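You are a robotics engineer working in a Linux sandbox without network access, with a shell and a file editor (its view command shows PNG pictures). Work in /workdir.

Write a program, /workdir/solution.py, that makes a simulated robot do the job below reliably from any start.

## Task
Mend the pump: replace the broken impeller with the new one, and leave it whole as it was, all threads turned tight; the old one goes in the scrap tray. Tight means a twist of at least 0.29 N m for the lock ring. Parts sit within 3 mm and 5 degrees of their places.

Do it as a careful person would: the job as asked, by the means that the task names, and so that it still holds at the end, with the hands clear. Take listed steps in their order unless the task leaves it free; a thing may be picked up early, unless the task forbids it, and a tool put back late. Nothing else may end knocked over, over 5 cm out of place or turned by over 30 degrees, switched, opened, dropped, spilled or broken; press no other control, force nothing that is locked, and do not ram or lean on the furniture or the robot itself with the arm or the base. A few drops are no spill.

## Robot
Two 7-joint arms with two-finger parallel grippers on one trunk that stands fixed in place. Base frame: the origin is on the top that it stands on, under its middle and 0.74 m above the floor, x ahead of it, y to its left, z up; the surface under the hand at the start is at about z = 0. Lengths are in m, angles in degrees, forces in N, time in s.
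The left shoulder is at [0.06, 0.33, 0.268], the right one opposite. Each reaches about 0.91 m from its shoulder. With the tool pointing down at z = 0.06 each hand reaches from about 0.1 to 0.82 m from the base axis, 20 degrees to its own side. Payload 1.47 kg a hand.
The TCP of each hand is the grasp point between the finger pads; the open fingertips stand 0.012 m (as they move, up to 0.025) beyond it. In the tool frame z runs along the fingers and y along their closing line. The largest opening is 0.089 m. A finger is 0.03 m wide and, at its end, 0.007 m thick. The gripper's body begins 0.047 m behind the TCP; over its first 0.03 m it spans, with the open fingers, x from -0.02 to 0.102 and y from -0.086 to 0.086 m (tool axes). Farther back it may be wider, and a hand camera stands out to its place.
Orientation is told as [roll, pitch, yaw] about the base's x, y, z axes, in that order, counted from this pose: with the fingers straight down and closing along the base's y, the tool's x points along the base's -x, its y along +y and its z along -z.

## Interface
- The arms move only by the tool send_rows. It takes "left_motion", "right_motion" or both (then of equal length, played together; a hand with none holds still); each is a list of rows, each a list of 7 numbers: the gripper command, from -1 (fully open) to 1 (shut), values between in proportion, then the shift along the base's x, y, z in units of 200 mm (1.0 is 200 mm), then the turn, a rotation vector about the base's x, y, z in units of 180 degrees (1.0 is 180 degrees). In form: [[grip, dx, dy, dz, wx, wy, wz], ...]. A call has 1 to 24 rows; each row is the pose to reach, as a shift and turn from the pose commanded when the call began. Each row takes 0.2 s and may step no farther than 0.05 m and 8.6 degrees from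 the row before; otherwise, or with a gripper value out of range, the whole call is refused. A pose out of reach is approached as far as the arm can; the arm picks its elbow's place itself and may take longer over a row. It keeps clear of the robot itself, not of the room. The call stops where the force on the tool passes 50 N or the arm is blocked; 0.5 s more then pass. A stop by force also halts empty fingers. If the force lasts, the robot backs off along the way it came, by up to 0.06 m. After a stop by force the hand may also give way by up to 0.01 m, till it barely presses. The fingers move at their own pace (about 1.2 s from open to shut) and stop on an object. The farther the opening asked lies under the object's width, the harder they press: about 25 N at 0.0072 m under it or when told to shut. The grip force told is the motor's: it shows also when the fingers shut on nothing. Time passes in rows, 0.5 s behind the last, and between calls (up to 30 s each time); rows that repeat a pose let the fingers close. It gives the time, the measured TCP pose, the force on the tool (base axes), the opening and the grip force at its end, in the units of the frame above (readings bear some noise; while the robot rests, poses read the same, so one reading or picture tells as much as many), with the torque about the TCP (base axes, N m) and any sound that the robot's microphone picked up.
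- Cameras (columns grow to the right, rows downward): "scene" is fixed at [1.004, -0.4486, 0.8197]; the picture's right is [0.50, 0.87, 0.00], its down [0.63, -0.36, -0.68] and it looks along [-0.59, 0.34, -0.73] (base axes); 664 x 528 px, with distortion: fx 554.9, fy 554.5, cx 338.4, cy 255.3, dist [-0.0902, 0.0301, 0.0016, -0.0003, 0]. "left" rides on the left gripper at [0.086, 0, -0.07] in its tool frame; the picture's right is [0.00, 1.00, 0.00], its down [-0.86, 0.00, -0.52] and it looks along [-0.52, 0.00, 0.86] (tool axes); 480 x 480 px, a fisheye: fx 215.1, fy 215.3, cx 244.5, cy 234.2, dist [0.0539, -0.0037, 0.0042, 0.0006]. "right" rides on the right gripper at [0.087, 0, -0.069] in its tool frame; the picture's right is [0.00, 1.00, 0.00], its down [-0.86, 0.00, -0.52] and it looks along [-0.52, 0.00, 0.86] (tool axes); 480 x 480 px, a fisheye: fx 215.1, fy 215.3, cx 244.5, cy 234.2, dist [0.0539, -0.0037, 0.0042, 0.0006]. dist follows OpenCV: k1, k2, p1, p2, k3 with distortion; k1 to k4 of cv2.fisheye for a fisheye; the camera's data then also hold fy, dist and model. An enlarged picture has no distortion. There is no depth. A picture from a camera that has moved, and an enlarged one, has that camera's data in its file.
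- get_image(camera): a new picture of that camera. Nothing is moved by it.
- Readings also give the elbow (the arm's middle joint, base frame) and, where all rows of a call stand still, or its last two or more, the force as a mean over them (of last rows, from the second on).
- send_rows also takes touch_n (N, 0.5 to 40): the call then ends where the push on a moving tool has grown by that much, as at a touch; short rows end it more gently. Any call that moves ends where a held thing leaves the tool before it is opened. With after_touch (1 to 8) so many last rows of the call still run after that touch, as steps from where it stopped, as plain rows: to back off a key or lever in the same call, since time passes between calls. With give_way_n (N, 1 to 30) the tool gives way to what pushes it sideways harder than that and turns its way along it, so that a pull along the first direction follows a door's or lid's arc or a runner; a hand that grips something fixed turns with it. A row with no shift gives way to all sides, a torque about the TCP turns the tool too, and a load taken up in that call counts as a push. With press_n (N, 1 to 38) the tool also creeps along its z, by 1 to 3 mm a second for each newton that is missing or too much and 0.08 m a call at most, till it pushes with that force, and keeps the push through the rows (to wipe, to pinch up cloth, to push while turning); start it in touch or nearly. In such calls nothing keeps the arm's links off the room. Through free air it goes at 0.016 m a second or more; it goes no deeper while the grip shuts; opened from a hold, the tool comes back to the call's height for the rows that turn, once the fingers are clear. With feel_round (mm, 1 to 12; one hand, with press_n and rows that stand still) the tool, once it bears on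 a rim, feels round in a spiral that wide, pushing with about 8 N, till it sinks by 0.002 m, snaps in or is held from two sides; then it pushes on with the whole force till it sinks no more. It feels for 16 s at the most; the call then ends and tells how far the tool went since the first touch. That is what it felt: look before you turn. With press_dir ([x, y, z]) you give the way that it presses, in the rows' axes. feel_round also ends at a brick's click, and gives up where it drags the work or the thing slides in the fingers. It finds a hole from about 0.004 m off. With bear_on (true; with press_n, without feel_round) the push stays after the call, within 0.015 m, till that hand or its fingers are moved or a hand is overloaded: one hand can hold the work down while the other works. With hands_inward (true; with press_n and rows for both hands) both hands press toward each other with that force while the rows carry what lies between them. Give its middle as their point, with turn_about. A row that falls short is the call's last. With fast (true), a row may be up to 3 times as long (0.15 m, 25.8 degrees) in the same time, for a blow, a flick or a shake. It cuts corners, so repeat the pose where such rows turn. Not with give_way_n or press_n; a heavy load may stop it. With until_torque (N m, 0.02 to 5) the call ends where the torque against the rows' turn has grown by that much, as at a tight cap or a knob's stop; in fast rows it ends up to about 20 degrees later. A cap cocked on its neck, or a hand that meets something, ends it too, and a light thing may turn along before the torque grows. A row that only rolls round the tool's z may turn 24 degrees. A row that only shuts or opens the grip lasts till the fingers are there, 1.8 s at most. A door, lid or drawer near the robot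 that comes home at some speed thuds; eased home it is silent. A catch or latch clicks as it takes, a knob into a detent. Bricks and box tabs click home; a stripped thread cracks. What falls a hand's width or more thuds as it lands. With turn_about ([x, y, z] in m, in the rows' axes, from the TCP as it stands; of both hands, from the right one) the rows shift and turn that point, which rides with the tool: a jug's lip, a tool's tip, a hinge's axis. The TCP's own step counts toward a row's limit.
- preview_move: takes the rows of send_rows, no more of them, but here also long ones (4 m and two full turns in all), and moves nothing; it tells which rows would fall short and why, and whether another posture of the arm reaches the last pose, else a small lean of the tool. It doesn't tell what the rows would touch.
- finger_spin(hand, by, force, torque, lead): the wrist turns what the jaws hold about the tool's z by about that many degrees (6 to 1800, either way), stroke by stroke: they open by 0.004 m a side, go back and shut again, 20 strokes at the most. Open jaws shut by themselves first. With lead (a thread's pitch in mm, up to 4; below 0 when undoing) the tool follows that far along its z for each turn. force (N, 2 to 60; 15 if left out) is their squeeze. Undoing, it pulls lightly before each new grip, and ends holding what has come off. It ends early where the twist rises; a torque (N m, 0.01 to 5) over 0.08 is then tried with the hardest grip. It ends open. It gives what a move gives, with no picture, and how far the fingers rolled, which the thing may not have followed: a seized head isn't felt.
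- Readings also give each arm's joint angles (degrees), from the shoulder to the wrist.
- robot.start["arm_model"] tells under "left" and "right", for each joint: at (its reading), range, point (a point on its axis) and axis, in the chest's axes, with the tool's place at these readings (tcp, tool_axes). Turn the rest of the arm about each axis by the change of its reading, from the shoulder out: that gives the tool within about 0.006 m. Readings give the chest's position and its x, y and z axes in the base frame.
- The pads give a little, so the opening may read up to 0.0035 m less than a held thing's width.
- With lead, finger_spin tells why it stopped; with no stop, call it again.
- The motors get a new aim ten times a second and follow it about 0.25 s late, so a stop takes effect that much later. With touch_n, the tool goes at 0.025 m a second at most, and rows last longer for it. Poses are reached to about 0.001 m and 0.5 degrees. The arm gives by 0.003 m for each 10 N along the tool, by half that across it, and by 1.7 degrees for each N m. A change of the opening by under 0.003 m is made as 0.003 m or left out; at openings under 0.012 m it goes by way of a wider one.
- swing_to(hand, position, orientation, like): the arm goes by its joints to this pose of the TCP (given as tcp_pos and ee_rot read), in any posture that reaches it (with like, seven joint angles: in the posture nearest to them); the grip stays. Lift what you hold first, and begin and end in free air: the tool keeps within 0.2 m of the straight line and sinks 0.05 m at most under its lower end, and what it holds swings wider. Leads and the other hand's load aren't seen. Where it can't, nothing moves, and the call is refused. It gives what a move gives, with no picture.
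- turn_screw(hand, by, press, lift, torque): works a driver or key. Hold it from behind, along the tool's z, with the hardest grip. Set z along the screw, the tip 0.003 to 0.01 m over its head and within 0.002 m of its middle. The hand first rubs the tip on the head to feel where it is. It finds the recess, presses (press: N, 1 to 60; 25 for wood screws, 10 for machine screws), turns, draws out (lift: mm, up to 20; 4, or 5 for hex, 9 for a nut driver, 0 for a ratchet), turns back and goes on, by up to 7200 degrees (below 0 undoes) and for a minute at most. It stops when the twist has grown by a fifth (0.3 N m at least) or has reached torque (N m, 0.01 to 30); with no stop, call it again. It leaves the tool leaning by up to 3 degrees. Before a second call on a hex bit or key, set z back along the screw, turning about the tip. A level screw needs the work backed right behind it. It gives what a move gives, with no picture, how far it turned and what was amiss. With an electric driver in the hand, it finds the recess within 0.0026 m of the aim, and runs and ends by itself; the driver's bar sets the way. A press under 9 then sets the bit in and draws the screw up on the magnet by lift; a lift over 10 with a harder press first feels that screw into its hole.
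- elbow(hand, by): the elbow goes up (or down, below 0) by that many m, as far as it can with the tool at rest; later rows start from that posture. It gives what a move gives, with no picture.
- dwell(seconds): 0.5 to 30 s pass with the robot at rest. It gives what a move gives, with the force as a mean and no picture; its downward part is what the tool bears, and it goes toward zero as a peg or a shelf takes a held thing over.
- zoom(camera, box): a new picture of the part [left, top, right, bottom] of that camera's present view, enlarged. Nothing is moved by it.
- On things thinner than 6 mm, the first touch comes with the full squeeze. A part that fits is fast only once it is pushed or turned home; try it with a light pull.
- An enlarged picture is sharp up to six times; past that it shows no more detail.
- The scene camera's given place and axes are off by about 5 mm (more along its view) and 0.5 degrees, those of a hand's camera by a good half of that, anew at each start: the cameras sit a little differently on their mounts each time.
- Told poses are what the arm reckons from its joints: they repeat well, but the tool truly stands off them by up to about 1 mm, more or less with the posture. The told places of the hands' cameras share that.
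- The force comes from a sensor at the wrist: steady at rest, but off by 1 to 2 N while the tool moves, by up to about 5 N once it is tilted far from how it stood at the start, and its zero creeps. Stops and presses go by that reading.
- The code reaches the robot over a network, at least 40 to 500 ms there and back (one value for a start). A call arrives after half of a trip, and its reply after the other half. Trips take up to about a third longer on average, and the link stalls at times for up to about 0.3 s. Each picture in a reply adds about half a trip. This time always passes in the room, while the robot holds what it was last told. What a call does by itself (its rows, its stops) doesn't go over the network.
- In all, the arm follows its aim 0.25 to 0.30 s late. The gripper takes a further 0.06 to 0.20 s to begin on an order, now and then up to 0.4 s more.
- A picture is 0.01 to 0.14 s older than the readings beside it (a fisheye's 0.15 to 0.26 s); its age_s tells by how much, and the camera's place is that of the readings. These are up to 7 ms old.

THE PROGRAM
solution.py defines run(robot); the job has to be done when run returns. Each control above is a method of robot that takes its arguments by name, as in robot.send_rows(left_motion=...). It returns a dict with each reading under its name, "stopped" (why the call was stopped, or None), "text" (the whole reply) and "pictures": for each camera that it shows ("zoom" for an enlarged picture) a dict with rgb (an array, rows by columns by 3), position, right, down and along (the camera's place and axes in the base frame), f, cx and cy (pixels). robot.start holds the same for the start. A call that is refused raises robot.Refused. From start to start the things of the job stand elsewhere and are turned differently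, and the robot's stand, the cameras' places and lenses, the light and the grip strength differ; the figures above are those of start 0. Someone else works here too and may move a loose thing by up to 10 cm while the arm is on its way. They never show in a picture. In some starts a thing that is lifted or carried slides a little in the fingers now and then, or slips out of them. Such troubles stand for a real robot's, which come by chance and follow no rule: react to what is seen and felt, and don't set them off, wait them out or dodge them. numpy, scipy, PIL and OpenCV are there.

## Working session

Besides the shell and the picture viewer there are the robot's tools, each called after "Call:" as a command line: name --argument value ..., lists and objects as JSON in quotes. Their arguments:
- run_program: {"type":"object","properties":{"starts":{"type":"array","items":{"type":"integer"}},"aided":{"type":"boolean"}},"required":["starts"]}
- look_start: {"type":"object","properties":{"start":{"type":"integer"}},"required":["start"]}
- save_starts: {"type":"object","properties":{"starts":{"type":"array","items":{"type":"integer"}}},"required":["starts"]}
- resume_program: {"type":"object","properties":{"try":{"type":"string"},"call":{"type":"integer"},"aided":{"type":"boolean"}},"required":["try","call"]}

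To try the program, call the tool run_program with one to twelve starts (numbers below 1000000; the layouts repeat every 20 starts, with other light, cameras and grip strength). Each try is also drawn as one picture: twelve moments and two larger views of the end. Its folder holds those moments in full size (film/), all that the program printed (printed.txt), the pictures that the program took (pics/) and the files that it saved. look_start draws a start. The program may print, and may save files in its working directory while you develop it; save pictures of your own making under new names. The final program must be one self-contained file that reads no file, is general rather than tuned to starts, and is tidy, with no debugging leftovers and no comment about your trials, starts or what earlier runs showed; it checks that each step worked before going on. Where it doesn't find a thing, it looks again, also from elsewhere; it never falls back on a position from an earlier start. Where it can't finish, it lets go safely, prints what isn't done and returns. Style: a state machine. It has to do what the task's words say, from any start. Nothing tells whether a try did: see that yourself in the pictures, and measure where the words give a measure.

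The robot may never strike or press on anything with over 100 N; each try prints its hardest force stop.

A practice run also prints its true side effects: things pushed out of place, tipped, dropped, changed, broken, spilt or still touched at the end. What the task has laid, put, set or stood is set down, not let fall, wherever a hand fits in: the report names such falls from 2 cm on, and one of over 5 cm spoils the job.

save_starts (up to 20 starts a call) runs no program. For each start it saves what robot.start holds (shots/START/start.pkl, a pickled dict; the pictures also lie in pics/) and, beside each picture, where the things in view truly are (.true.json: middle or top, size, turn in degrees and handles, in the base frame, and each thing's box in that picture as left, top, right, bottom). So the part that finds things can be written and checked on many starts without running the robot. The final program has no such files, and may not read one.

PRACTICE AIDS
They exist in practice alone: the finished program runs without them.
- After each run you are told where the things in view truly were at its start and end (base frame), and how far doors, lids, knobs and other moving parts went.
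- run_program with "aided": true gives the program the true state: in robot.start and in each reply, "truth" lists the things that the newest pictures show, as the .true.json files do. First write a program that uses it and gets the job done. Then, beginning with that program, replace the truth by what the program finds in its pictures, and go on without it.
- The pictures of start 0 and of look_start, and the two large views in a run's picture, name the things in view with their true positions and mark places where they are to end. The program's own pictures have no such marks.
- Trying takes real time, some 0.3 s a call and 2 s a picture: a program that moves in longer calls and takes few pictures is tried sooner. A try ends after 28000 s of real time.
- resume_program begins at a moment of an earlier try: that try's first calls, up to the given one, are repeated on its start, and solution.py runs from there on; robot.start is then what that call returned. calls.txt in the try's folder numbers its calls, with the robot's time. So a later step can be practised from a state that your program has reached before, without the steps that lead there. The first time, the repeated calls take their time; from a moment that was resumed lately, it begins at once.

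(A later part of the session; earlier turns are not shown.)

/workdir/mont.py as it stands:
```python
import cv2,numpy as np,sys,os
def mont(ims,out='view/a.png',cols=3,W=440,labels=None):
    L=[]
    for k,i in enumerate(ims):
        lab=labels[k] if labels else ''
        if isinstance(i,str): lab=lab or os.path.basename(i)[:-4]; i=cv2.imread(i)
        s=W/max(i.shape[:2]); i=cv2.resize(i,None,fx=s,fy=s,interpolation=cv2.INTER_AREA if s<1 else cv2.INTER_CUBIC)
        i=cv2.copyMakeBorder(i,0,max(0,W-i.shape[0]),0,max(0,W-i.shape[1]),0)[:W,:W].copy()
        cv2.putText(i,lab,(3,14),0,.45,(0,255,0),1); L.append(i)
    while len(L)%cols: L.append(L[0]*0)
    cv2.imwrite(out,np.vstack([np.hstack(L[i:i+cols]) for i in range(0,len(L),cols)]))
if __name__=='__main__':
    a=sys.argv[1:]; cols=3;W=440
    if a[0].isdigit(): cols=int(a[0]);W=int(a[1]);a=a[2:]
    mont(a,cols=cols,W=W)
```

```bash
cd /workdir && sed -n 400,900p src/d_job.py
```

```text
    def take_over(self, arm):
        """Park the working arm, high up on its own side, and go on with this one."""
        if arm is not self.arm:
            idle = self.arm
            raised = idle.aim.at_height(max(idle.aim.pos[2], 0.38))
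            for frame in (raised, idle.frame(raised.pos, 30 * idle.sense),
                          idle.frame((0.33, 0.8 * idle.shoulder[1], 0.42), 30 * idle.sense)):
                idle.go(frame)
            self.arm = arm

    def shut_on(self, part):
        self.arm.fingers(0.0)
        return abs(self.arm.gap - part.width) < 0.005

    def lower_onto(self, floor):
        """Lower the held part till it bears on the floor of that height."""
        self.measure_grip()
        for _ in range(3):
            above = self.part.lowest(self.held.out_of(self.arm.tool)) - floor
            if above > 0.012 and not self.move(self.arm.aim.moved(UP * (0.008 - above)), 0.004, touch_n=4):
                above = 0.008
            if self.move(self.arm.aim.moved(-UP * (above + 0.008)), 0.002, touch_n=3):
                if self.part.lowest(self.held.out_of(self.arm.tool)) < floor + 0.005:
                    return
            self.measure_grip()
            if abs(self.part.lowest(self.held.out_of(self.arm.tool)) - floor) < 0.005:
                return
        raise Blocked

    # ------------------------------------------------------------------------ planning

    def clearance(self, points):
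        """For a table of points, how far the nearest thing is, not counting the present part."""
        pump = np.maximum(apart(points, self.pump) - 0.05, points[..., 2] - 0.09)
        parts = [norm(points - part.middle(pose)) - 0.035 for part, pose in self.known.items() if part is not self.part]
        return np.min([self.room.clearance(points), pump, points[..., 2] + 0.1, *parts], axis=0)

    def easiest(self, frames, costs, gap, tries):
        """The index of the cheapest frame that the arm reaches, counting in how crowded the hand is there."""
        points = np.array([hand_points(frame, gap) for frame in frames])
        crowding = np.clip(1 - self.clearance(points) / 0.025, 0.0, 3.0) + 5 * (points[:, 8:, 2:] < 0.005).any(axis=1)
        for index in np.argsort(np.array(costs) + 8 * crowding.mean(axis=1))[:tries]:
            if self.arm.reaches(self.route(frames[index])):
                return index
        return None

    def grip_frames(self, part, pose, twist, lean):
        """The tool's frame for gripping the part, and the one from which it sets out for that."""
        gap = part.width + SPARE
        if pose.tilt < 35.0:
            way = UP if pose.tilt < 5.0 else pose.axis
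            grip = self.arm.frame(pose.point(part.hold - 0.016) + way * 0.016, twist, lean)
            grip = Frame(grip.pos, swing(UP, way) @ grip.rot)
        else:
            way, point = UP, pose.point(part.hold - 0.013)
            rot = self.arm.frame(point, twist, lean).rot if pose.tilt > 160.0 else tool_axes(heading(pose.axis) + twist, lean)
            grip = Frame(point - 0.016 * rot[:, 2], rot)
        floor = max(part.lowest(pose), HOUSING.height if part in (OLD, NEW) and self.is_seated(part, pose) else 0.0)
        grip = grip.moved(way * max(0.0, floor + 0.002 - fingertips(grip, part.width)[:, 2].min()) / way[2])
        hover = grip.moved(way * (part.highest(pose) + 0.01 - fingertips(grip, gap)[:, 2].min()) / way[2])
        return grip, hover

    def choose_grip(self, part, pose):
        """Choose the arm, and give the twist and lean with which it is to grip the part."""
        for_tray = self.steps[0][1] == TRAY
        if for_tray and self.tray is None and not any(self.look_round(camera) and self.tray for camera in self.lookouts()):
            raise Stuck("the scrap tray is nowhere to be seen")
        if pose.tilt < 35.0:
            options = [(twist, lean, abs(twist) / 300 + abs(lean) / 7) for lean in LEANS for twist in TWISTS]
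        elif pose.tilt > 160.0:
            options = [(twist, LEAN_RANGE[0], abs(twist) / 300) for twist in TWISTS]
        else:
            options = [(0, LEAN_RANGE[0], 5.0 if for_tray else 0.0), (0, 0, 2.5), (180, 0, 3.0), (0, -22, 4.0), (180, -22, 4.0)]
        for arm in (self.main, self.helper):
            self.take_over(arm)
            grips = [self.grip_frames(part, pose, twist, lean)[0] for twist, lean, _ in options]
            costs = [cost for _, _, cost in options]
            if for_tray and pose.tilt < 35.0:
                suits = {lean: self.tray_frame(Pose(UP * part.hold, -UP), lean) is not None for lean in LEANS[:2]}
                costs = [cost + 20 * (not suits.get(lean, False)) for _, lean, cost in options]
            choice = self.easiest(grips, costs, part.width + SPARE, tries=len(options))
            if choice is not None:
                return options[choice][:2]
        raise Stuck(f"the {part.name} is out of reach")

    def held_angle(self):
        """The lean of the tool that would make the held part upright."""
        return math.degrees(math.atan2(-self.held.axis[0], -self.held.axis[2]))

    def is_straight(self):
        """Whether the held part lies along the tool and is gripped well enough to be fitted."""
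        return abs(self.held_angle()) < 7.0 and abs(self.held.foot[2] - self.part.hold - 0.003) < 0.009

    def resting_lean(self):
        """The lean with which to put the held part down, and whether it then ends upright."""
        angle = self.held_angle()
        for rest in self.part.rests:
            wanted = angle - math.copysign(rest, angle)
            lean = float(np.clip(wanted, *LEAN_RANGE))
            if abs(wanted - lean) <= self.part.rock:
                return lean, rest == 0.0
        return lean, False

    def placing(self, point, floor, twist, lean, held=None):
        """The tool's frame that has the held part's middle over the point and its lowest edge on the floor."""
        frame = self.arm.frame(point, twist, lean)
        pose = (held or self.held).out_of(frame)
        return frame.moved(at(point - self.part.middle(pose), floor - self.part.lowest(pose)))

    def tray_frame(self, held, lean):
        """A frame within reach that puts a part held like that into the tray, as near its middle as can be."""
        inward = unit(self.arm.shoulder - self.tray.centre)
        for shift in (0.0, 0.015, -0.015, 0.03, -0.03, 0.042):
            spot = self.tray.centre + inward * shift
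            frame = self.placing(spot, Tray.FLOOR, 0.0, lean, held)
            if self.tray.depth(spot) > 0.028 and self.arm.reaches([frame.at_height(TRAVEL), frame]):
                return frame
        return None

    def free_spots(self):
        """Spots on the bare table with room round them, handy for the main arm, best first."""
        grid = table_grid(0.01, 0.01)
        room = self.clearance(grid)
        merit = np.minimum(room, 0.1) - 0.08 * apart(grid, self.pump)
        for arm in (self.main, self.arm):
            merit -= 0.6 * np.maximum(abs(apart(grid, arm.shoulder) - 0.43) - 0.14, 0.0)
        merit -= 0.4 * np.maximum(0.2 - grid[..., 0], 0.0) + 0.4 * np.maximum(-self.arm.sense * grid[..., 1] - 0.08, 0.0)
        usable = room > 0.045
        for spot in self.bad_spots:
            usable &= apart(grid, spot) > 0.05
        for _ in range(8):
            if usable.any():
                spot = at(grid[usable][merit[usable].argmax()], 0.0)
                usable &= apart(grid, spot) > 0.05
                yield spot

    # ------------------------------------------------------------------------ looking

    def is_seated(self, part, pose):
        """Whether the part sits straight on the pump's axis, no higher than where it is let go."""
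        rest = ENTRIES[part].rest if part in ENTRIES else part.seat
        return apart(part.middle(pose), self.pump) < 0.004 and pose.foot[2] < rest + 0.0035 and pose.tilt < 4.5

    def has_arrived(self, part, pose, goal):
        if goal == PUMP:
            return self.is_seated(part, pose)
        if goal == ASIDE:
            return part.lowest(pose) < 0.03
        return self.tray is not None and self.tray.depth(part.middle(pose)) > 0.008 and part.lowest(pose) < 0.015

    @staticmethod
    def is_near(part, pose, other, distance):
        return norm(part.middle(pose) - part.middle(other)) < distance and angle_between(pose.axis, other.axis) < 12.0

    def hiding(self, part):
        """The solids behind which some of the part may be hidden."""
        if self.pump is None:
            return []
        return [(HOUSING, Pose(self.pump, UP))] + [
            (other, pose) for other, pose in self.known.items() if other is not part and part is not CLOSED]

    def look_round(self, camera):
        view = camera.wide()
        if camera.arm:
            self.room.add(view)
            self.tray = Tray.seen_in(view) or self.tray
        return view

    def lookouts(self, near=None):
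        """Bring one camera after another to a new view of the table."""
        if self.pump is None:
            yield from (self.main.camera, self.helper.camera, self.scene)
        centre = at((0.35, 0.0), 0.0) if self.pump is None else self.pump
        around = [centre + 0.17 * turn(UP * bearing)[:, 0] for bearing in (-90, 90, 180, 0)]
        plan = [(near, 0), (near, 110)] if near is not None else []
        plan += [(centre, twist) for twist in (0, 110, -110)] + [(point, twist) for point in around for twist in (0, 110)]
        for point, twist in plan:
            frame = self.arm.frame(at(point, LOOKOUT), twist * self.arm.sense)
            if frame.pos[0] > 0.1 and self.arm.reaches(self.route(frame)):
                self.rise()
                raised = self.arm.aim.at_height(0.28)
                if self.arm.aim.pos[2] < 0.27 and self.arm.reaches([raised]):
                    self.move(raised)
                self.travel(frame)
                yield self.arm.camera
        yield from (self.scene, (self.helper if self.arm is self.main else self.main).camera)

    def search(self, part):
        """The part's pose: looked for where it was last known, then all over the table. None if it isn't found."""
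        last = self.known.get(part)
        near = last and part.middle(last)
        if last and apart(near, self.arm.aim.pos) < 0.05:
            seen = self.sight(part, self.arm.camera, near, last)
            if seen.score > SURE:
                self.look_round(self.arm.camera)
                return seen.pose
        for camera in self.lookouts(near):
            view = self.look_round(camera)
            best = self.sight(part, camera, near, last) if last else Fit(None, 0.0)
            for place in likely_places(part, view, 0.1 if part is CLOSED else 0.03, 4):
                if best.score < SURE:
                    best = max(best, self.sight(part, camera, place), key=lambda fit: fit.score)
            if best.pose is not None:
                return best.pose
        return None

    def guesses(self, part, view, point, expected):
        """Rounds of groups of poses that the part may have near the line of sight to the point, usual ones first."""
        def on(floor, tilt=0.0, bearing=0.0):
            pose = part.resting(point, floor, tilt, bearing)
            return pose.moved(view.on_plane(view.project(point), part.middle(pose), UP) - part.middle(pose))

        yield [[expected or on(part.seat if part is CLOSED else 0.0)]]
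        if part is not CLOSED:
            floors, groups = [0.0, 0.018], []
            if apart(part.middle(on(0.08)), self.pump) < 0.07:
                floors += [0.075, HOUSING.height]
                groups += [[Pose(at(self.pump, z), UP)] for z in {part.seat, *ENTRIES.get(part, (0.075,))[-2:]}]
            for tilt in (*part.rests, 15.0, 35.0, 55.0):
                bearings = range(0, 360, 15 if tilt > 50 else 30) if 0 < tilt < 180 else [0]
                groups += [[on(floor, tilt, bearing) for bearing in bearings] for floor in floors]
            yield groups

    def sight(self, part, camera, point, expected=None, thorough=True):
        """Take a close look at a point. Gives the part's pose if it is there, and how sure that is."""
        if camera.arm:
            camera.arm.wait(1)
        view = camera.close_up(point, 0.065 if thorough else 0.05)
        best = Fit(None, LIKELY)
        for groups in self.guesses(part, view, point, expected) if view else ():
            fit = best_fit(part, view, groups, [0.01, 0.01, 0.005, 4.0, 4.0, 4.0], 0.03, others=self.hiding(part))
            if fit.score > best.score and part.lowest(fit.pose) > -0.012:
                best = fit
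            if best.score > SURE or not thorough:
                break
        return best if best.pose else Fit(None, 0.0)

    def measure_grip(self):
        """Look at where the held part sits between the fingers. Gives whether that could be made out."""
        self.arm.wait(1)
        part, tool = self.part, self.arm.tool
        view = self.arm.camera.close_up(part.middle(self.held.out_of(tool)), 0.047)
        if view is None:
            return False
        pinch = np.array([0.0, 0.0, 0.016])
        centred = self.held.moved(-pinch - [0.0, part.middle(self.held)[1], 0.0])
        best = Fit(None, LIKELY)
        for shifts, tilts in (((0.0,), (0.0,)), ((-0.006, -0.003, 0.0, 0.003, 0.006), (-20.0, -10.0, 0.0, 10.0, 20.0))):
            groups = [[centred.out_of(Frame(pinch + [shift, 0.0, 0.0], turn([0.0, tilt, 0.0]))).out_of(tool)
                       for tilt in tilts] for shift in shifts]
            fit = best_fit(part, view, groups, [0.001, 0.005, 0.005, 3.0, 1.0, 1.0], 0.015,
                           tool.rot[:, [1, 2, 0]], self.hiding(part))
            best = max(best, fit, key=lambda fit: fit.score)
            if best.score > 0.8:
                break
        if best.pose:
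            self.held = best.pose.within(tool)
        return best.pose is not None

    def ring_height(self):
        """How far the ring on the pump stands over its seat, or None if it isn't seen to sit straight there."""
        last = Pose(at(self.pump, self.known[RING].foot[2]), UP)
        self.arm.wait(1)
        view = self.arm.camera.close_up(RING.middle(last), 0.047)
        pose, score = best_fit(RING, view, [[last]], [0.0005, 0.003, 0.0005, 2.0, 2.0, 2.0], 0.008,
                               self.arm.tool.rot[:, [1, 2, 0]], self.hiding(RING))
        if score < LIKELY or pose.tilt > 4.5:
            return None
        self.known[RING] = pose
        return pose.foot[2] - RING.seat
```

```bash
cd /workdir && cat /tmp/t5.py; cat dv.py; cat tr.py; ls runs | tail -20; ls /tmp/*.py
```

```text
import sys; sys.path.insert(0,'/workdir')
import os; os.chdir('/workdir')
from off import *
import glob, json, time, tr
def views(run, upto):
    D=pickle.load(open(f'runs/{run}/data.pkl','rb')); out=[]
    main=D[-1]['cam']
    for f in sorted(glob.glob(f'runs/{run}/pics/*.png')):
        b=os.path.basename(f); n=int(b[:3]); cam=b[4:-4]
        if cam not in('left','right') or n>upto: continue
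        p=json.load(open(f[:-4]+'.json')); p['rgb']=cv2.imread(f)[...,::-1]
        c=Cam(); c.error=np.zeros(6)
        v=View(c,p,None)
        mount=np.array([[0,1,0],[-.86,0,-.52],[-.52,0,.86]]).T
        rot=v.told.rot@mount.T; v.hand=(Frame(v.told.pos-rot@[.086,0,-.07],rot),.05)
        if n==0:
            g=table_grid(0.0, 0.006, (0.35, 0.0), (0.25, 0.35)); T[cam]=Camera.commonest(v.sample(v.smooth,v.project(g))[v.shows(g)])
        c.table=T[cam]; out.append(v)
    return out
ims=[]
for run,upto in [a.split(':') for a in sys.argv[1:]]:
    T={}; R=Room(); t=time.time(); V=views(run,int(upto))
    for v in V: R.add(v)
    t1=time.time(); R.clearance(np.zeros((1,3))); print(run,len(V),t1-t,time.time()-t1)
    top=R.top
    im=cv2.applyColorMap((np.minimum(top,40)*255/40).astype(np.uint8),cv2.COLORMAP_JET); im[top==0]=255
    im=cv2.resize(im,None,fx=3,fy=3,interpolation=cv2.INTER_NEAREST)
    l=tr.truth(int(run.split('start')[1])%20).get('leaflet')
    if l:
        r=turn(UP*l['yaw']); c=[at(l['centre'],0)+r@[sx*.21,sy*.0965,0] for sx,sy in((1,1),(1,-1),(-1,-1),(-1,1))]
        cv2.polylines(im,[np.array([((q-R.ground[0,0])/R.STEP*3)[[1,0]] for q in c]).astype(np.int32)],True,(0,255,0),1)
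    im=im[::-1,::-1].copy(); cv2.putText(im,f'{run} {len(V)}',(5,15),0,.5,(255,255,255),1); ims.append(im)
while len(ims)%3: ims.append(ims[0]*0)
cv2.imwrite('view/a.png',np.vstack([np.hstack(ims[k:k+3]) for k in range(0,len(ims),3)]))
"""python3 dv.py run i j k : draw the logged fits"""
import sys; sys.path.insert(0,'/workdir')
from off import *
def loadj(run):
    D=pickle.load(open(f'/workdir/runs/{run}/data.pkl','rb'))
    for d in D:
        c=Cam(); c.error=d['error']; c.table=d['table']
        p=dict(d['pic']); p['rgb']=cv2.imdecode(p['rgb'],1)[...,::-1]
        d['view']=View(c,p,d['hand'] and (Frame(*d['hand'][0]),d['hand'][1]))
        d['part']=CLOSED if d['closed'] else PARTS[d['name']]
        d['solids']=[({p.name:p for p in (RING,COVER,OLD,NEW,HOUSING,CLOSED)}[n],Pose(*q)) for n,q in d['others']]
    return D
if __name__=='__main__':
    ims=[]; run=None
    for a in sys.argv[1:]:
        if 'start' in a: D=loadj(a); continue
        d=D[int(a)]; pose,sc=max(d['fits'],key=lambda f:f[1])
        im=draw(d['view'],[(d['part'],pose and Pose(*pose))],d['solids']); im=cv2.resize(im,(400,400),interpolation=cv2.INTER_AREA)
        cv2.putText(im,f"{a} {d['name']} {sc:.2f}",(5,18),0,.55,(0,0,255),2); ims.append(im)
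    n=min(4,len(ims))
    while len(ims)%n: ims.append(ims[0]*0)
    cv2.imwrite('/workdir/view/a.png',np.vstack([np.hstack(ims[k:k+n]) for k in range(0,len(ims),n)]))
import json
def truth(s):
    T={}
    for c in ['scene','left','right']:
        for t in json.load(open(f'shots/{s}/pics/000_{c}.true.json'))['things']:
            T.setdefault(t['name'],t).setdefault('seen',[]).append(c[0])
    return T
if __name__=='__main__':
    import pickle
    for s in range(20):
        T=truth(s)
        d=pickle.load(open(f'shots/{s}/start.pkl','rb'))
        o=f'{s:2d} '
        for n in ['lock ring','new impeller','impeller holder','scrap tray','leaflet']:
            t=T.get(n)
            o+= f"{n[:3]} {t['centre'][0]:.3f},{t['centre'][1]:+.3f},z{t['foot_top_z'][0]:.3f} {t['yaw']:+4.0f} {''.join(t['seen']):3s}| " if t else f'{n} --- |'
        print(o, set(T)-{'lock ring','new impeller','impeller holder','scrap tray','leaflet','pump cover','pump scrap','broken impeller'} or '')
    for s in range(20):
        d=pickle.load(open(f'shots/{s}/start.pkl','rb'))
        print(s,d['left_tcp_pos'],d['left_ee_rot'],d['right_tcp_pos'],d['right_ee_rot'],d['chest position'],d['pictures']['scene']['position'])
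017_start14
017_start3
017_start8
018_start3
019_start3
020_start3
021_start0
021_start1
021_start15
021_start16
021_start17
021_start7
022_start10
022_start16
022_start2
022_start4
022_start5
022_start6
022_start8
022_start9
/tmp/c.py
/tmp/t1.py
/tmp/t2.py
/tmp/t3.py
/tmp/t4.py
/tmp/t5.py
```

View /workdir/start0/pics/000_scene.png

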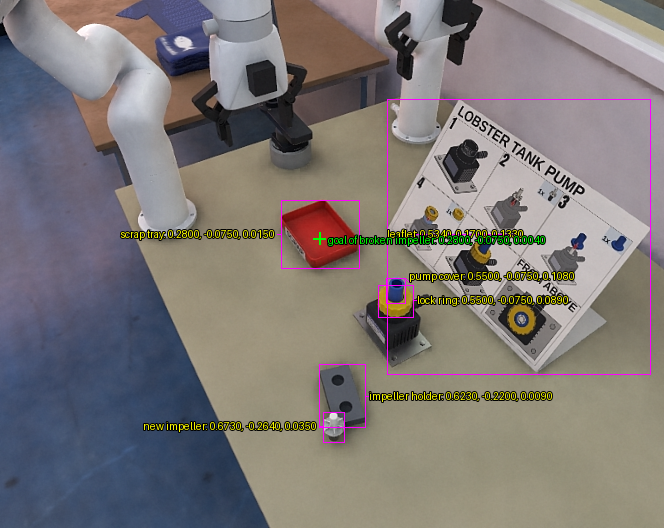

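```bash
cd /workdir && python3 tr.py | cut -c1-230; cat off.py; sed -n 1,200p runs/022_start8/log.txt | cut -c1-200 | head -120
```

```text
 0 loc 0.550,-0.075,z0.079   +0 slr| new 0.673,-0.264,z0.000  -25 slr| imp 0.623,-0.220,z0.000  -15 slr| scr 0.280,-0.075,z0.000   +0 slr| lea 0.534,+0.170,z0.000   +4 slr|  
 1 loc 0.450,+0.075,z0.079 -180 slr| new 0.380,-0.030,z0.000  +90 slr| imp 0.260,+0.110,z0.000 -180 slr| scrap tray --- |lea 0.590,-0.211,z0.000 +173 slr|  
 2 loc 0.275,+0.050,z0.079  -90 slr| new 0.153,-0.068,z0.000  +30 slr| impeller holder --- |scr 0.275,+0.320,z0.000  -90 slr| lea 0.607,+0.079,z0.000 -101 slr|  
 3 loc 0.275,+0.150,z0.079  -90 slr| new 0.340,+0.059,z0.000  +92 slr| imp 0.240,-0.040,z0.000  -90 slr| scr 0.275,+0.420,z0.000  -90 slr| lea 0.540,+0.147,z0.000  -75 slr|  
 4 loc 0.225,+0.000,z0.079  -90 slr| new 0.121,-0.143,z0.000 +158 slr| imp 0.190,-0.190,z0.000  -90 slr| scr 0.225,+0.270,z0.000  -90 slr| lea 0.539,+0.013,z0.000 -108 slr|  
 5 loc 0.275,+0.100,z0.079  -90 slr| new 0.218,-0.072,z0.000 +117 slr| imp 0.262,-0.070,z0.000 -124 slr| scr 0.275,+0.370,z0.000  -90 slr| lea 0.488,+0.224,z0.000  -89 slr|  
 6 loc 0.550,-0.075,z0.079   +0 slr| new 0.661,-0.285,z0.000   +0 slr| impeller holder --- |scr 0.280,-0.075,z0.000   +0 slr| leaflet --- | 
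 7 loc 0.550,+0.075,z0.079 +180 slr| new 0.486,+0.115,z0.004 +131 slr| imp 0.360,+0.110,z0.000 +180 slr| scrap tray --- |lea 0.667,-0.222,z0.000 -175 slr|  
 8 loc 0.275,+0.100,z0.079  -90 slr| new 0.387,+0.033,z0.000  -13 slr| imp 0.240,-0.090,z0.000  -90 slr| scr 0.275,+0.370,z0.000  -90 slr| leaflet --- | 
 9 loc 0.550,-0.075,z0.079   +0 slr| new 0.439,-0.040,z0.000 -122 slr| impeller holder --- |scr 0.280,-0.075,z0.000   +0 slr| lea 0.677,+0.205,z0.000  -14 slr|  
10 loc 0.275,+0.100,z0.079  -90 slr| new 0.148,+0.019,z0.000 -154 slr| imp 0.240,-0.090,z0.000  -90 slr| scr 0.275,+0.370,z0.000  -90 slr| lea 0.504,-0.019,z0.000  -96 slr|  
11 loc 0.225,+0.050,z0.079  -90 slr| new 0.195,-0.051,z0.000 +154 slr| imp 0.190,-0.140,z0.000  -90 slr| scr 0.225,+0.320,z0.000  -90 slr| lea 0.543,+0.108,z0.000  -89 slr|  
12 loc 0.550,-0.075,z0.079   +0 slr| new 0.660,+0.002,z0.000 -161 slr| impeller holder --- |scr 0.280,-0.075,z0.000   +0 slr| lea 0.513,+0.177,z0.000  +12 slr|  
13 loc 0.225,+0.050,z0.079  -90 slr| new 0.315,+0.131,z0.000  +42 slr| impeller holder --- |scr 0.225,+0.320,z0.000  -90 slr| lea 0.591,+0.115,z0.000  -84 slr|  
14 loc 0.225,+0.000,z0.079  -90 slr| new 0.134,+0.055,z0.000 +168 slr| imp 0.190,-0.190,z0.000  -90 slr| scr 0.225,+0.270,z0.000  -90 slr| lea 0.567,+0.065,z0.000 -102 slr|  
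15 loc 0.225,+0.000,z0.079  -90 slr| new 0.092,+0.018,z0.000   -5 slr| imp 0.190,-0.190,z0.000  -90 slr| scr 0.225,+0.270,z0.000  -90 slr| lea 0.586,+0.038,z0.000  -94 slr|  
16 loc 0.450,+0.075,z0.079 +180 slr| new 0.427,+0.241,z0.000  -45 slr| imp 0.371,+0.210,z0.000 -147 slr| scrap tray --- |lea 0.478,-0.282,z0.000 -163 slr|  
17 loc 0.225,+0.050,z0.079  -90 slr| new 0.079,-0.176,z0.000 -106 slr| imp 0.190,-0.140,z0.000  -90 slr| scr 0.225,+0.320,z0.000  -90 slr| lea 0.594,+0.104,z0.000  -95 slr|  
18 loc 0.275,+0.100,z0.079  -90 slr| new 0.151,-0.056,z0.000 -148 slr| imp 0.240,-0.090,z0.000  -90 slr| scrap tray --- |lea 0.577,+0.070,z0.000 -102 slr|  
19 loc 0.275,+0.050,z0.079  -90 slr| new 0.313,+0.146,z0.000   +0 slr| imp 0.240,-0.140,z0.000  -90 slr| scr 0.275,+0.320,z0.000  -90 slr| lea 0.644,+0.108,z0.000  -81 slr|  
0 [0.3839, 0.0774, 0.4038] [0.0, 0.0, 0.1] [0.3356, -0.2017, 0.3515] [0.1, 0.0, 0.0] [0.0001, 0.0001, 0.2678] [ 1.004  -0.4486  0.8197]
1 [0.3971, 0.2358, 0.3263] [0.0, 0.0, -0.1] [0.3833, -0.0805, 0.3214] [0.0, 0.0, 0.0] [-0.0, 0.0, 0.2679] [1.307  0.3997 0.9961]
2 [0.3184, 0.2276, 0.3699] [0.1, 0.1, 0.1] [0.4623, -0.0221, 0.3553] [0.0, 0.0, 0.0] [-0.0, 0.0001, 0.2682] [-0.1066 -0.2143  0.8486]
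3 [0.3485, 0.401, 0.3492] [0.0, 0.0, 0.0] [0.3164, 0.0509, 0.3877] [0.0, 0.0, -0.1] [-0.0, -0.0, 0.2679] [ 0.2964 -0.5625  0.3978]
4 [0.3549, 0.1649, 0.3382] [0.1, -0.1, 0.0] [0.3689, -0.1311, 0.3724] [0.0, 0.0, 0.0] [-0.0002, 0.0001, 0.2681] [0.2759 0.8534 0.4316]
5 [0.3302, 0.422, 0.3694] [0.0, 0.0, 0.0] [0.3919, 0.0185, 0.4102] [0.0, 0.1, -0.1] [-0.0001, -0.0001, 0.2678] [-0.156  -0.1842  0.8202]
6 [0.3779, 0.1022, 0.3891] [0.0, 0.0, 0.0] [0.4098, -0.2762, 0.3862] [0.0, 0.0, 0.0] [0.0001, 0.0, 0.2678] [ 1.4126 -0.3794  1.1304]
7 [0.3241, 0.2205, 0.3594] [0.0, 0.0, 0.0] [0.3672, -0.1357, 0.3798] [0.0, 0.0, 0.0] [0.0, 0.0, 0.2681] [1.1174 0.3106 0.8311]
8 [0.3901, 0.5029, 0.3622] [0.0, 0.0, -0.1] [0.3182, 0.0386, 0.3908] [0.0, 0.0, 0.0] [-0.0, 0.0001, 0.2681] [-0.1674 -0.1891  0.6673]
9 [0.3834, 0.0805, 0.3502] [0.0, 0.0, 0.0] [0.4265, -0.2648, 0.3232] [0.1, 0.1, -0.1] [-0.0001, -0.0, 0.268] [ 1.1894 -0.7245  0.895 ]
10 [0.3987, 0.4389, 0.3217] [0.0, 0.0, -0.1] [0.4925, 0.0171, 0.3269] [0.0, 0.0, 0.0] [0.0001, -0.0001, 0.2681] [-0.2195 -0.1945  0.8395]
11 [0.3689, 0.2801, 0.4136] [-0.1, 0.0, 0.0] [0.4623, 0.0048, 0.3292] [0.0, 0.1, 0.0] [0.0001, -0.0, 0.2682] [-0.2044 -0.3181  0.7073]
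12 [0.3704, 0.1276, 0.339] [0.0, 0.0, 0.1] [0.3454, -0.1828, 0.3401] [0.1, 0.1, 0.0] [-0.0001, -0.0001, 0.2681] [ 1.3436 -0.3078  0.8817]
13 [0.3973, 0.4923, 0.3758] [0.0, 0.0, 0.0] [0.3917, -0.0095, 0.392] [-0.1, 0.0, 0.0] [-0.0001, 0.0001, 0.2682] [-0.3299 -2.3698  0.7079]
14 [0.3993, 0.2961, 0.3183] [-0.1, 0.0, 0.0] [0.3845, -0.0741, 0.3687] [0.0, 0.0, 0.0] [0.0001, 0.0, 0.268] [-0.1938 -0.2743  0.7753]
15 [0.3886, 0.2513, 0.3366] [0.0, -0.1, 0.0] [0.3831, -0.0829, 0.3363] [0.0, 0.0, -0.1] [-0.0001, 0.0, 0.2681] [-0.1729 -0.2724  0.8812]
16 [0.3279, 0.2138, 0.3981] [-0.2, 0.2, 0.1] [0.3837, -0.0791, 0.3063] [-0.1, 0.0, -0.1] [-0.0001, -0.0002, 0.268] [-0.18    0.4029  0.6545]
17 [0.4092, 0.3435, 0.313] [0.1, -0.2, 0.1] [0.3839, -0.0767, 0.3666] [0.0, 0.0, 0.0] [-0.0001, -0.0001, 0.2679] [-0.3339 -0.4784  0.6209]
18 [0.2116, 0.7003, 0.3885] [0.0, 0.0, -0.1] [0.4617, 0.0237, 0.3591] [0.0, 0.1, 0.0] [-0.0, 0.0001, 0.2679] [-0.1844 -0.3369  0.7058]
19 [0.3559, 0.2954, 0.3246] [0.0, 0.0, -0.1] [0.4611, -0.0411, 0.3595] [0.0, 0.0, -0.1] [0.0002, 0.0002, 0.2679] [0.098  0.0478 0.9966]
import sys,pickle,numpy as np,cv2,types
M=types.ModuleType('M'); exec(''.join(open(f'/workdir/src/{n}.py').read() for n in ('a_base','b_vision')),M.__dict__); globals().update({k:v for k,v in M.__dict__.items() if not k.startswith('__')})
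from mont import mont
np.set_printoptions(precision=2,suppress=True,linewidth=170)
PARTS={'lock ring':RING,'pump cover':COVER,'broken impeller':OLD,'new impeller':NEW}
class Cam: pass
def load(run):
    D=pickle.load(open(f'/workdir/runs/{run}/data.pkl','rb')); cams={}
    for d in D:
        if d['cam'] not in cams: c=cams[d['cam']]=Cam(); c.error=np.zeros(6); c.table=d['table']
        p=dict(d['pic']); p['rgb']=cv2.imdecode(p['rgb'],1)
        d['view']=View(cams[d['cam']],p,d['hand'] and (Frame(*d['hand'][0]),d['hand'][1]))
    return D
def draw(view,solids,others=(),s=1):
    im=(255*(view.picture['rgb'][...,::-1]/255.)**.7).astype(np.uint8).copy()
    for x in solids:
        if x[1] is None: continue
        P,A,_=outline(*x,view,[*others,*(y for y in solids if y is not x)])
        if len(P)<1: continue
        o,c,_=edge_offsets(view,P,A,.0008)
        for u,oo,cc in zip(view.project(P),o,c): cv2.circle(im,tuple((u*8).round().astype(int)),10,(0,255,0) if cc>.5 and abs(oo)<1.2 else (0,0,255) if cc>.5 else (255,0,255),-1,cv2.LINE_AA,3)
    return im
def calib(D):
    V=[d['view'] for d in D if d['tag']=='cal']; c=D[0]['pump']
    return V,calibrate(V,Pose(at(c+[.004,-.003,0],.079),UP))
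   0.0 SURVEY [6] left tcp [390.1 502.9 362.2] tw 152 gap 0.0889
    fit#0 closed pump left n1 sc 0.50 mid [275.2 120.8  87.7] tilt 0.9 ERR [ 0.2 20.8 -1.3] ttilt 0 (0.1s)
    fit#1 closed pump left n1 sc 0.27 mid [505.8 116.4  88.2] tilt 3.2 ERR [230.8  16.4  -0.8] ttilt 0 (0.2s)
    fit#2 closed pump right n1 sc 0.96 mid [277.   99.3  82. ] tilt 0.2 ERR [ 2.  -0.7 -7. ] ttilt 0 (0.2s)
  14.2 MEASURE_PUMP [6] left tcp [390.1 502.8 362.2] tw 152 gap 0.0889
    fit#3 closed pump left n1 sc 0.98 mid [275.4 104.8  88.7] tilt 0.2 ERR [ 0.4  4.8 -0.3] ttilt 0 (0.2s)
    fit#4 closed pump left n1 sc 0.96 mid [278.2  98.9  89.5] tilt 0.4 ERR [ 3.2 -1.1  0.5] ttilt 0 (0.2s)
    fit#5 closed pump left n1 sc 0.97 mid [275.6 104.6  89.7] tilt 0.3 ERR [0.6 4.6 0.7] ttilt 0 (0.2s)
    fit#6 closed pump left n1 sc 0.97 mid [272.2  99.7  89.7] tilt 0.3 ERR [-2.8 -0.3  0.7] ttilt 0 (0.2s)
    fit#7 closed pump left n1 sc 0.96 mid [278.1  98.9  89.5] tilt 0.4 ERR [ 3.1 -1.1  0.5] ttilt 0 (0.2s)
    fit#8 closed pump left n1 sc 0.90 mid [278.5  98.9  90.3] tilt 0.5 ERR [ 3.5 -1.1  1.3] ttilt 0 (0.2s)
    fit#9 closed pump left n1 sc 0.90 mid [272.2  99.4  90.2] tilt 0.4 ERR [-2.8 -0.6  1.2] ttilt 0 (0.2s)
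    fit#10 closed pump left n1 sc 0.95 mid [275.7 104.5  90.1] tilt 0.4 ERR [0.7 4.5 1.1] ttilt 0 (0.2s)
    calibrated 0.94 mid [275.4 101.   89. ] tilt 0.1 ERR [0.4 1.  0. ] ttilt 0 [-3.4 -2.4  0.3 -3.2  0.5  1.4]
  62.9 LOCATE [6] left tcp [278.3  98.7 127.9] tw -120 gap 0.0889
    fit#11 lock ring left n1 sc 0.97 mid [275.  100.8  89.1] tilt 0.8 ERR [-0.   0.8  0.1] ttilt 0 (0.2s)
  65.9 GRASP [6] left tcp [278.3  98.7 127.9] tw -120 gap 0.0889
    choose_grip left (0, 0)
  97.9 UNSCREW [6] left tcp [274.3 100.2 103.1] tw 0 gap 0.0563
 112.5 UNSCREW [6] left tcp [274.7  99.6 105.1] tw 131 gap 0.0581
 133.9 UNSCREW [6] left tcp [274.6  99.8 106.7] tw 130 gap 0.0563
 148.7 UNSCREW [6] left tcp [274.7  99.5 107.6] tw 130 gap 0.0576
 164.4 UNSCREW [6] left tcp [274.7  99.5 109. ] tw 131 gap 0.0581
 185.4 UNSCREW [6] left tcp [275.  100.  110.1] tw 130 gap 0.0563
 187.1 LIFT [6] left tcp [275.  100.4 112.8] tw 130 gap 0.0563
 192.6 INSPECT [6] left tcp [275.4 101.5 190.5] tw 130 gap 0.0563 held [ 0.7  0.4 24. ] ang -0.0
    fit#12 lock ring left n1 sc 0.95 mid [276.  103.  175.4] tilt 0.5 ERR [-0.   1.  -0.6] ttilt 0 (0.2s)
    measure_grip True [ 1.5  0.6 25. ] -0.6
 193.7 SET_DOWN [6] left tcp [275.3 101.4 190.4] tw 130 gap 0.0563 held [ 1.5  0.6 25. ] ang -0.6
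    fit#13 lock ring left n1 sc 0.97 mid [411.5 172.3  40.6] tilt 0.6 ERR [0.5 0.3 0.6] ttilt 1 (0.2s)
    measure_grip True [-0.2 -0.9 24.7] -0.6
      ! 214.0 [0.4115, 0.1718, 0.0253] [0.1, 0.5, 0.7] [-0.02, 0.03, 0.03] ["stopped in row 6 (left hand): the force on the tool changed by as much as was asked; the commanded pose now lies on the row
 214.0 LET_GO [6] left tcp [411.5 171.8  25.3] tw -60 gap 0.0561 held [-0.2 -0.9 24.7] ang -0.6
 219.8 LOCATE [6] left tcp [410.5 172.1 189.9] tw -60 gap 0.0763
    fit#14 lock ring left n1 sc 0.95 mid [410.8 173.1   8.9] tilt 0.2 ERR [-0.2  1.1 -1.1] ttilt 0 (0.2s)
 220.9 LOCATE [5] left tcp [410.4 172.2 189.9] tw -60 gap 0.0763
    fit#15 cover left n1 sc 0.87 mid [275.4 102.1 108.4] tilt 0.3 ERR [-0.6  1.1  0.4] ttilt 0 (0.2s)
 230.1 GRASP [5] left tcp [275.4 100.9 329.8] tw -0 gap 0.0763
    choose_grip left (0, 0)
 256.8 LIFT [5] left tcp [275.3 101.6 131.9] tw -0 gap 0.0249
 262.2 INSPECT [5] left tcp [275.9 102.2 190.5] tw -0 gap 0.0249 held [-0.6 -0.7 46.5] ang -0.5
    fit#16 cover left n1 sc 0.95 mid [277.1 102.1 167.3] tilt 1.0 ERR [0.1 1.1 0.3] ttilt 1 (0.3s)
    measure_grip True [ 0.9 -0.6 46. ] -0.3
 263.3 SET_DOWN [5] left tcp [275.8 102.3 190.3] tw -0 gap 0.0249 held [ 0.9 -0.6 46. ] ang -0.3
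      ! 266.6 [0.3316, -0.0136, 0.1897] [0.0, 0.4, 0.0] [-0.07, -0.02, 0.01] ['heard: thud', 'stopped in row 7 (left hand): the held thing left the tool; the commanded pose is now the measured one']
   EXC Slipped  ['set_down:910', 'travel:1073', 'move:1055']
 266.6 RECOVER [5] left tcp [331.6 -13.6 189.7] tw 1 gap 0.0 held [ 0.9 -0.6 46. ] ang -0.3
 269.4 BACK_OFF [5] left tcp [331.7 -13.8 189.9] tw 1 gap 0.0
 271.5 LOCATE [5] left tcp [331.6 -13.9 189.9] tw 1 gap 0.0431
    fit#17 cover left n1 sc 0.00 none truth [0.509, -0.065, 0.018] 106 (0.1s)
    fit#17 cover left n146 sc 0.00 none truth [0.509, -0.065, 0.018] 106 (1.2s)
    fit#18 cover left n1 sc 0.00 none truth [0.509, -0.065, 0.018] 106 (0.1s)
    fit#18 cover left n146 sc 0.00 none truth [0.509, -0.065, 0.018] 106 (1.2s)
    fit#19 cover left n1 sc 0.23 mid [503.1 -68.5  22.1] tilt 1.4 ERR [-5.9 -3.5  4.1] ttilt 106 (0.2s)
    fit#19 cover left n146 sc 0.81 mid [508.  -64.6  17.6] tilt 107.0 ERR [-1.   0.4 -0.4] ttilt 106 (1.8s)
 283.4 LOCATE [4] left tcp [333.  -13.5 329.5] tw 0 gap 0.0431
    fit#20 broken impeller left n1 sc 0.77 mid [274.5 101.5  73.4] tilt 0.1 ERR [-0.5  1.5 -1.6] ttilt 0 (0.2s)
 291.4 GRASP [4] left tcp [274.6 100.8 330.2] tw -0 gap 0.0431
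      preview: left hand would fall short: row 3 (row 3: joint 2, 4 at its end (1 is at the shoulder); short by 0.087 m and 0.0 degrees; another posture of
      preview: left hand would fall short: row 3 (row 3: joint 2, 4 at its end (1 is at the shoulder); short by 0.099 m and 0.0 degrees; no clear posture r
      preview: left hand would fall short: row 3 (row 3: joint 2, 4 at its end (1 is at the shoulder); short by 0.074 m and 0.0 degrees; another posture of
    choose_grip left (0, 0)
 319.6 LIFT [4] left tcp [274.5 102.  117.7] tw -0 gap 0.0121
 325.1 INSPECT [4] left tcp [274.6 101.4 190. ] tw 0 gap 0.0121 held [ 0.2  0.3 78.8] ang -0.2
    fit#21 broken impeller left n1 sc 0.80 mid [275.7 101.6 146.3] tilt 0.9 ERR [-0.3  1.6 -0.7] ttilt 1 (0.2s)
    fit#21 broken impeller left n25 sc 0.80 mid [275.7 101.6 146.4] tilt 0.9 ERR [-0.3  1.6 -0.6] ttilt 1 (0.3s)
    measure_grip True [ 0.8 -0.6 78. ] 0.1
 326.2 SCRAP [4] left tcp [274.5 101.3 189.9] tw 0 gap 0.0121 held [ 0.8 -0.6 78. ] ang 0.1
    fit#22 broken impeller left n1 sc 0.85 mid [279.8 362.5  80.6] tilt 0.5 ERR [ 0.8  0.5 -0.4] ttilt 0 (0.1s)
    measure_grip True [ 1.6 -0.5 77.7] -0.1
      ! 344.4 [0.2781, 0.3615, 0.0815] [0.0, 0.6, 0.5] [-0.09, 0.03, 0.03] ["stopped in row 7 (left hand): the force on the tool changed by as much as was asked; the commanded pose now lies on the row
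 344.4 LET_GO [4] left tcp [278.1 361.5  81.5] tw -0 gap 0.0121 held [ 1.6 -0.5 77.7] ang -0.1
 349.8 LOCATE [4] left tcp [277.4 361.8 190.5] tw -0 gap 0.0308
    fit#23 broken impeller left n1 sc 0.77 mid [279.4 362.4  37.9] tilt 0.1 ERR [ 0.4  0.4 -1.1] ttilt 0 (0.1s)
 350.9 LOCATE [3] left tcp [277.4 361.8 190.3] tw -0 gap 0.0308
    fit#24 new impeller left n1 sc 0.86 mid [386.1  33.8  33.7] tilt 0.2 ERR [-0.9  0.8 -1.3] ttilt 0 (0.1s)
 360.6 GRASP [3] left tcp [275.9 100.7 329.4] tw 0 gap 0.0308
    choose_grip left (0, 0)
    fit#25 new impeller left n1 sc 0.72 mid [387.1  33.8  35.1] tilt 0.2 ERR [0.1 0.8 0.1] ttilt 0 (0.1s)
    fit#26 new impeller left n1 sc 0.78 mid [387.4  34.1  34.7] tilt 0.2 ERR [ 0.4  1.1 -0.3] ttilt 0 (0.1s)
 394.4 LIFT [3] left tcp [386.8  33.4  76.6] tw 0 gap 0.0121
 400.4 INSPECT [3] left tcp [387.1  34.2 190.9] tw 0 gap 0.0121 held [-0.2 -0.7 76.4] ang -0.1
    fit#27 new impeller left n1 sc 0.79 mid [387.   35.8 140.8] tilt 0.2 ERR [-0.   0.8 -0.2] ttilt 0 (0.1s)
    fit#27 new impeller left n25 sc 0.79 mid [387.   35.8 140.8] tilt 0.2 ERR [-0.   0.8 -0.2] ttilt 0 (0.3s)
    measure_grip True [-1.2 -1.1 84.2] -0.2
 401.4 INSERT [3] left tcp [386.9  34.2 190.5] tw 0 gap 0.0121 held [-1.2 -1.1 84.2] ang -0.2
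    fit#28 new impeller left n1 sc 0.84 mid [275.4 100.8 138.2] tilt 0.4 ERR [0.4 0.8 0.2] ttilt 0 (0.1s)
    measure_grip True [-1.1 -1.3 84.5] 0.0
        foot [-0.1  0.4 91.2]
        foot [ 0.6 -0.1 87. ]
        foot [-0.2  0.5 83.2]
        foot [ 0.   0.4 79.3]
        foot [-0.1  0.4 77.3]
        foot [ 0.1 -0.5 41.6]
        foot [ 0.3 -0.5 39.9]
      ! 430.9 [0.2754, 0.0983, 0.1244] [0.2, 0.5, 0.6] [-0.05, 0.07, 0.02] ["stopped in row 4 (left hand): the force on the tool changed by as much as was asked; the commanded pose now lies on the row
 430.9 LET_GO [3] left tcp [275.4  98.3 124.4] tw 1 gap 0.0121 held [-1.1 -1.3 84.5] ang 0.0
 435.8 LOCATE [3] left tcp [274.7  98.9 189.7] tw 1 gap 0.0308
    fit#29 new impeller left n1 sc 0.75 mid [275.6 100.6  74.9] tilt 0.2 ERR [ 0.6  0.6 -0.1] ttilt 0 (0.1s)
 436.9 LOCATE [2] left tcp [274.7  98.8 189.5] tw 1 gap 0.0308
    fit#30 cover left n1 sc 0.89 mid [508.5 -63.7  17.2] tilt 106.6 ERR [-0.5  1.3 -0.8] ttilt 106 (0.1s)
 446.9 GRASP [2] left tcp [508.7 -64.8 330.1] tw -0 gap 0.0308
      preview: left hand would fall short: row 4, 5 (row 4: the arm is stretched; short by 0.002 m and 6.0 degrees; another posture of the arm reaches the 
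    choose_grip left (0, 0)
    fit#31 cover left n1 sc 0.48 mid [508.8 -64.4  18.8] tilt 106.5 ERR [-0.2  0.6  0.8] ttilt 106 (0.1s)
 462.8 BACK_OFF [2] left tcp [516.5 -59.   78.3] tw -108 gap 0.0429
 466.7 LOCATE [2] left tcp [516.9 -58.8 190.8] tw -108 gap 0.0429
    fit#32 cover left n1 sc 0.70 mid [509.1 -63.6  18.7] tilt 106.7 ERR [0.1 1.4 0.7] ttilt 106 (0.1s)
 467.8 GRASP [2] left tcp [516.9 -58.7 190.7] tw -108 gap 0.0429
    choose_grip left (0, -50.0)
      ! 475.7 [0.5279, -0.0528, 0.1595] [-0.1, 0.5, -0.8] [-0.1, 0.08, 0.08] ["stopped in row 8 (left hand): the force on the tool changed by as much as was asked; the commanded pose now lies on the r
   EXC Blocked  ['grasp:849']
 475.7 BACK_OFF [2] left tcp [527.9 -52.8 159.5] tw -109 gap 0.0429
 478.5 LOCATE [2] left tcp [528.1 -52.8 191.4] tw -110 gap 0.0429
    fit#33 cover left n1 sc 0.86 mid [509.8 -63.6  17.7] tilt 106.3 ERR [ 0.8  1.4 -0.3] ttilt 106 (0.1s)
 479.6 GRASP [2] left tcp [528.  -52.7 191.2] tw -110 gap 0.0429
    choose_grip left (0, -50.0)
      ! 485.6 [0.5282, -0.053, 0.1521] [0.1, 0.7, -0.2] [-0.07, 0.05, 0.07] ['the left wrist leant on something, up to 17 N', "stopped in row 11 (left hand): the force on the tool changed by as much a
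   EXC Blocked  ['grasp:849']
 485.6 BACK_OFF [2] left tcp [528.2 -53.  152.1] tw -110 gap 0.0429
```

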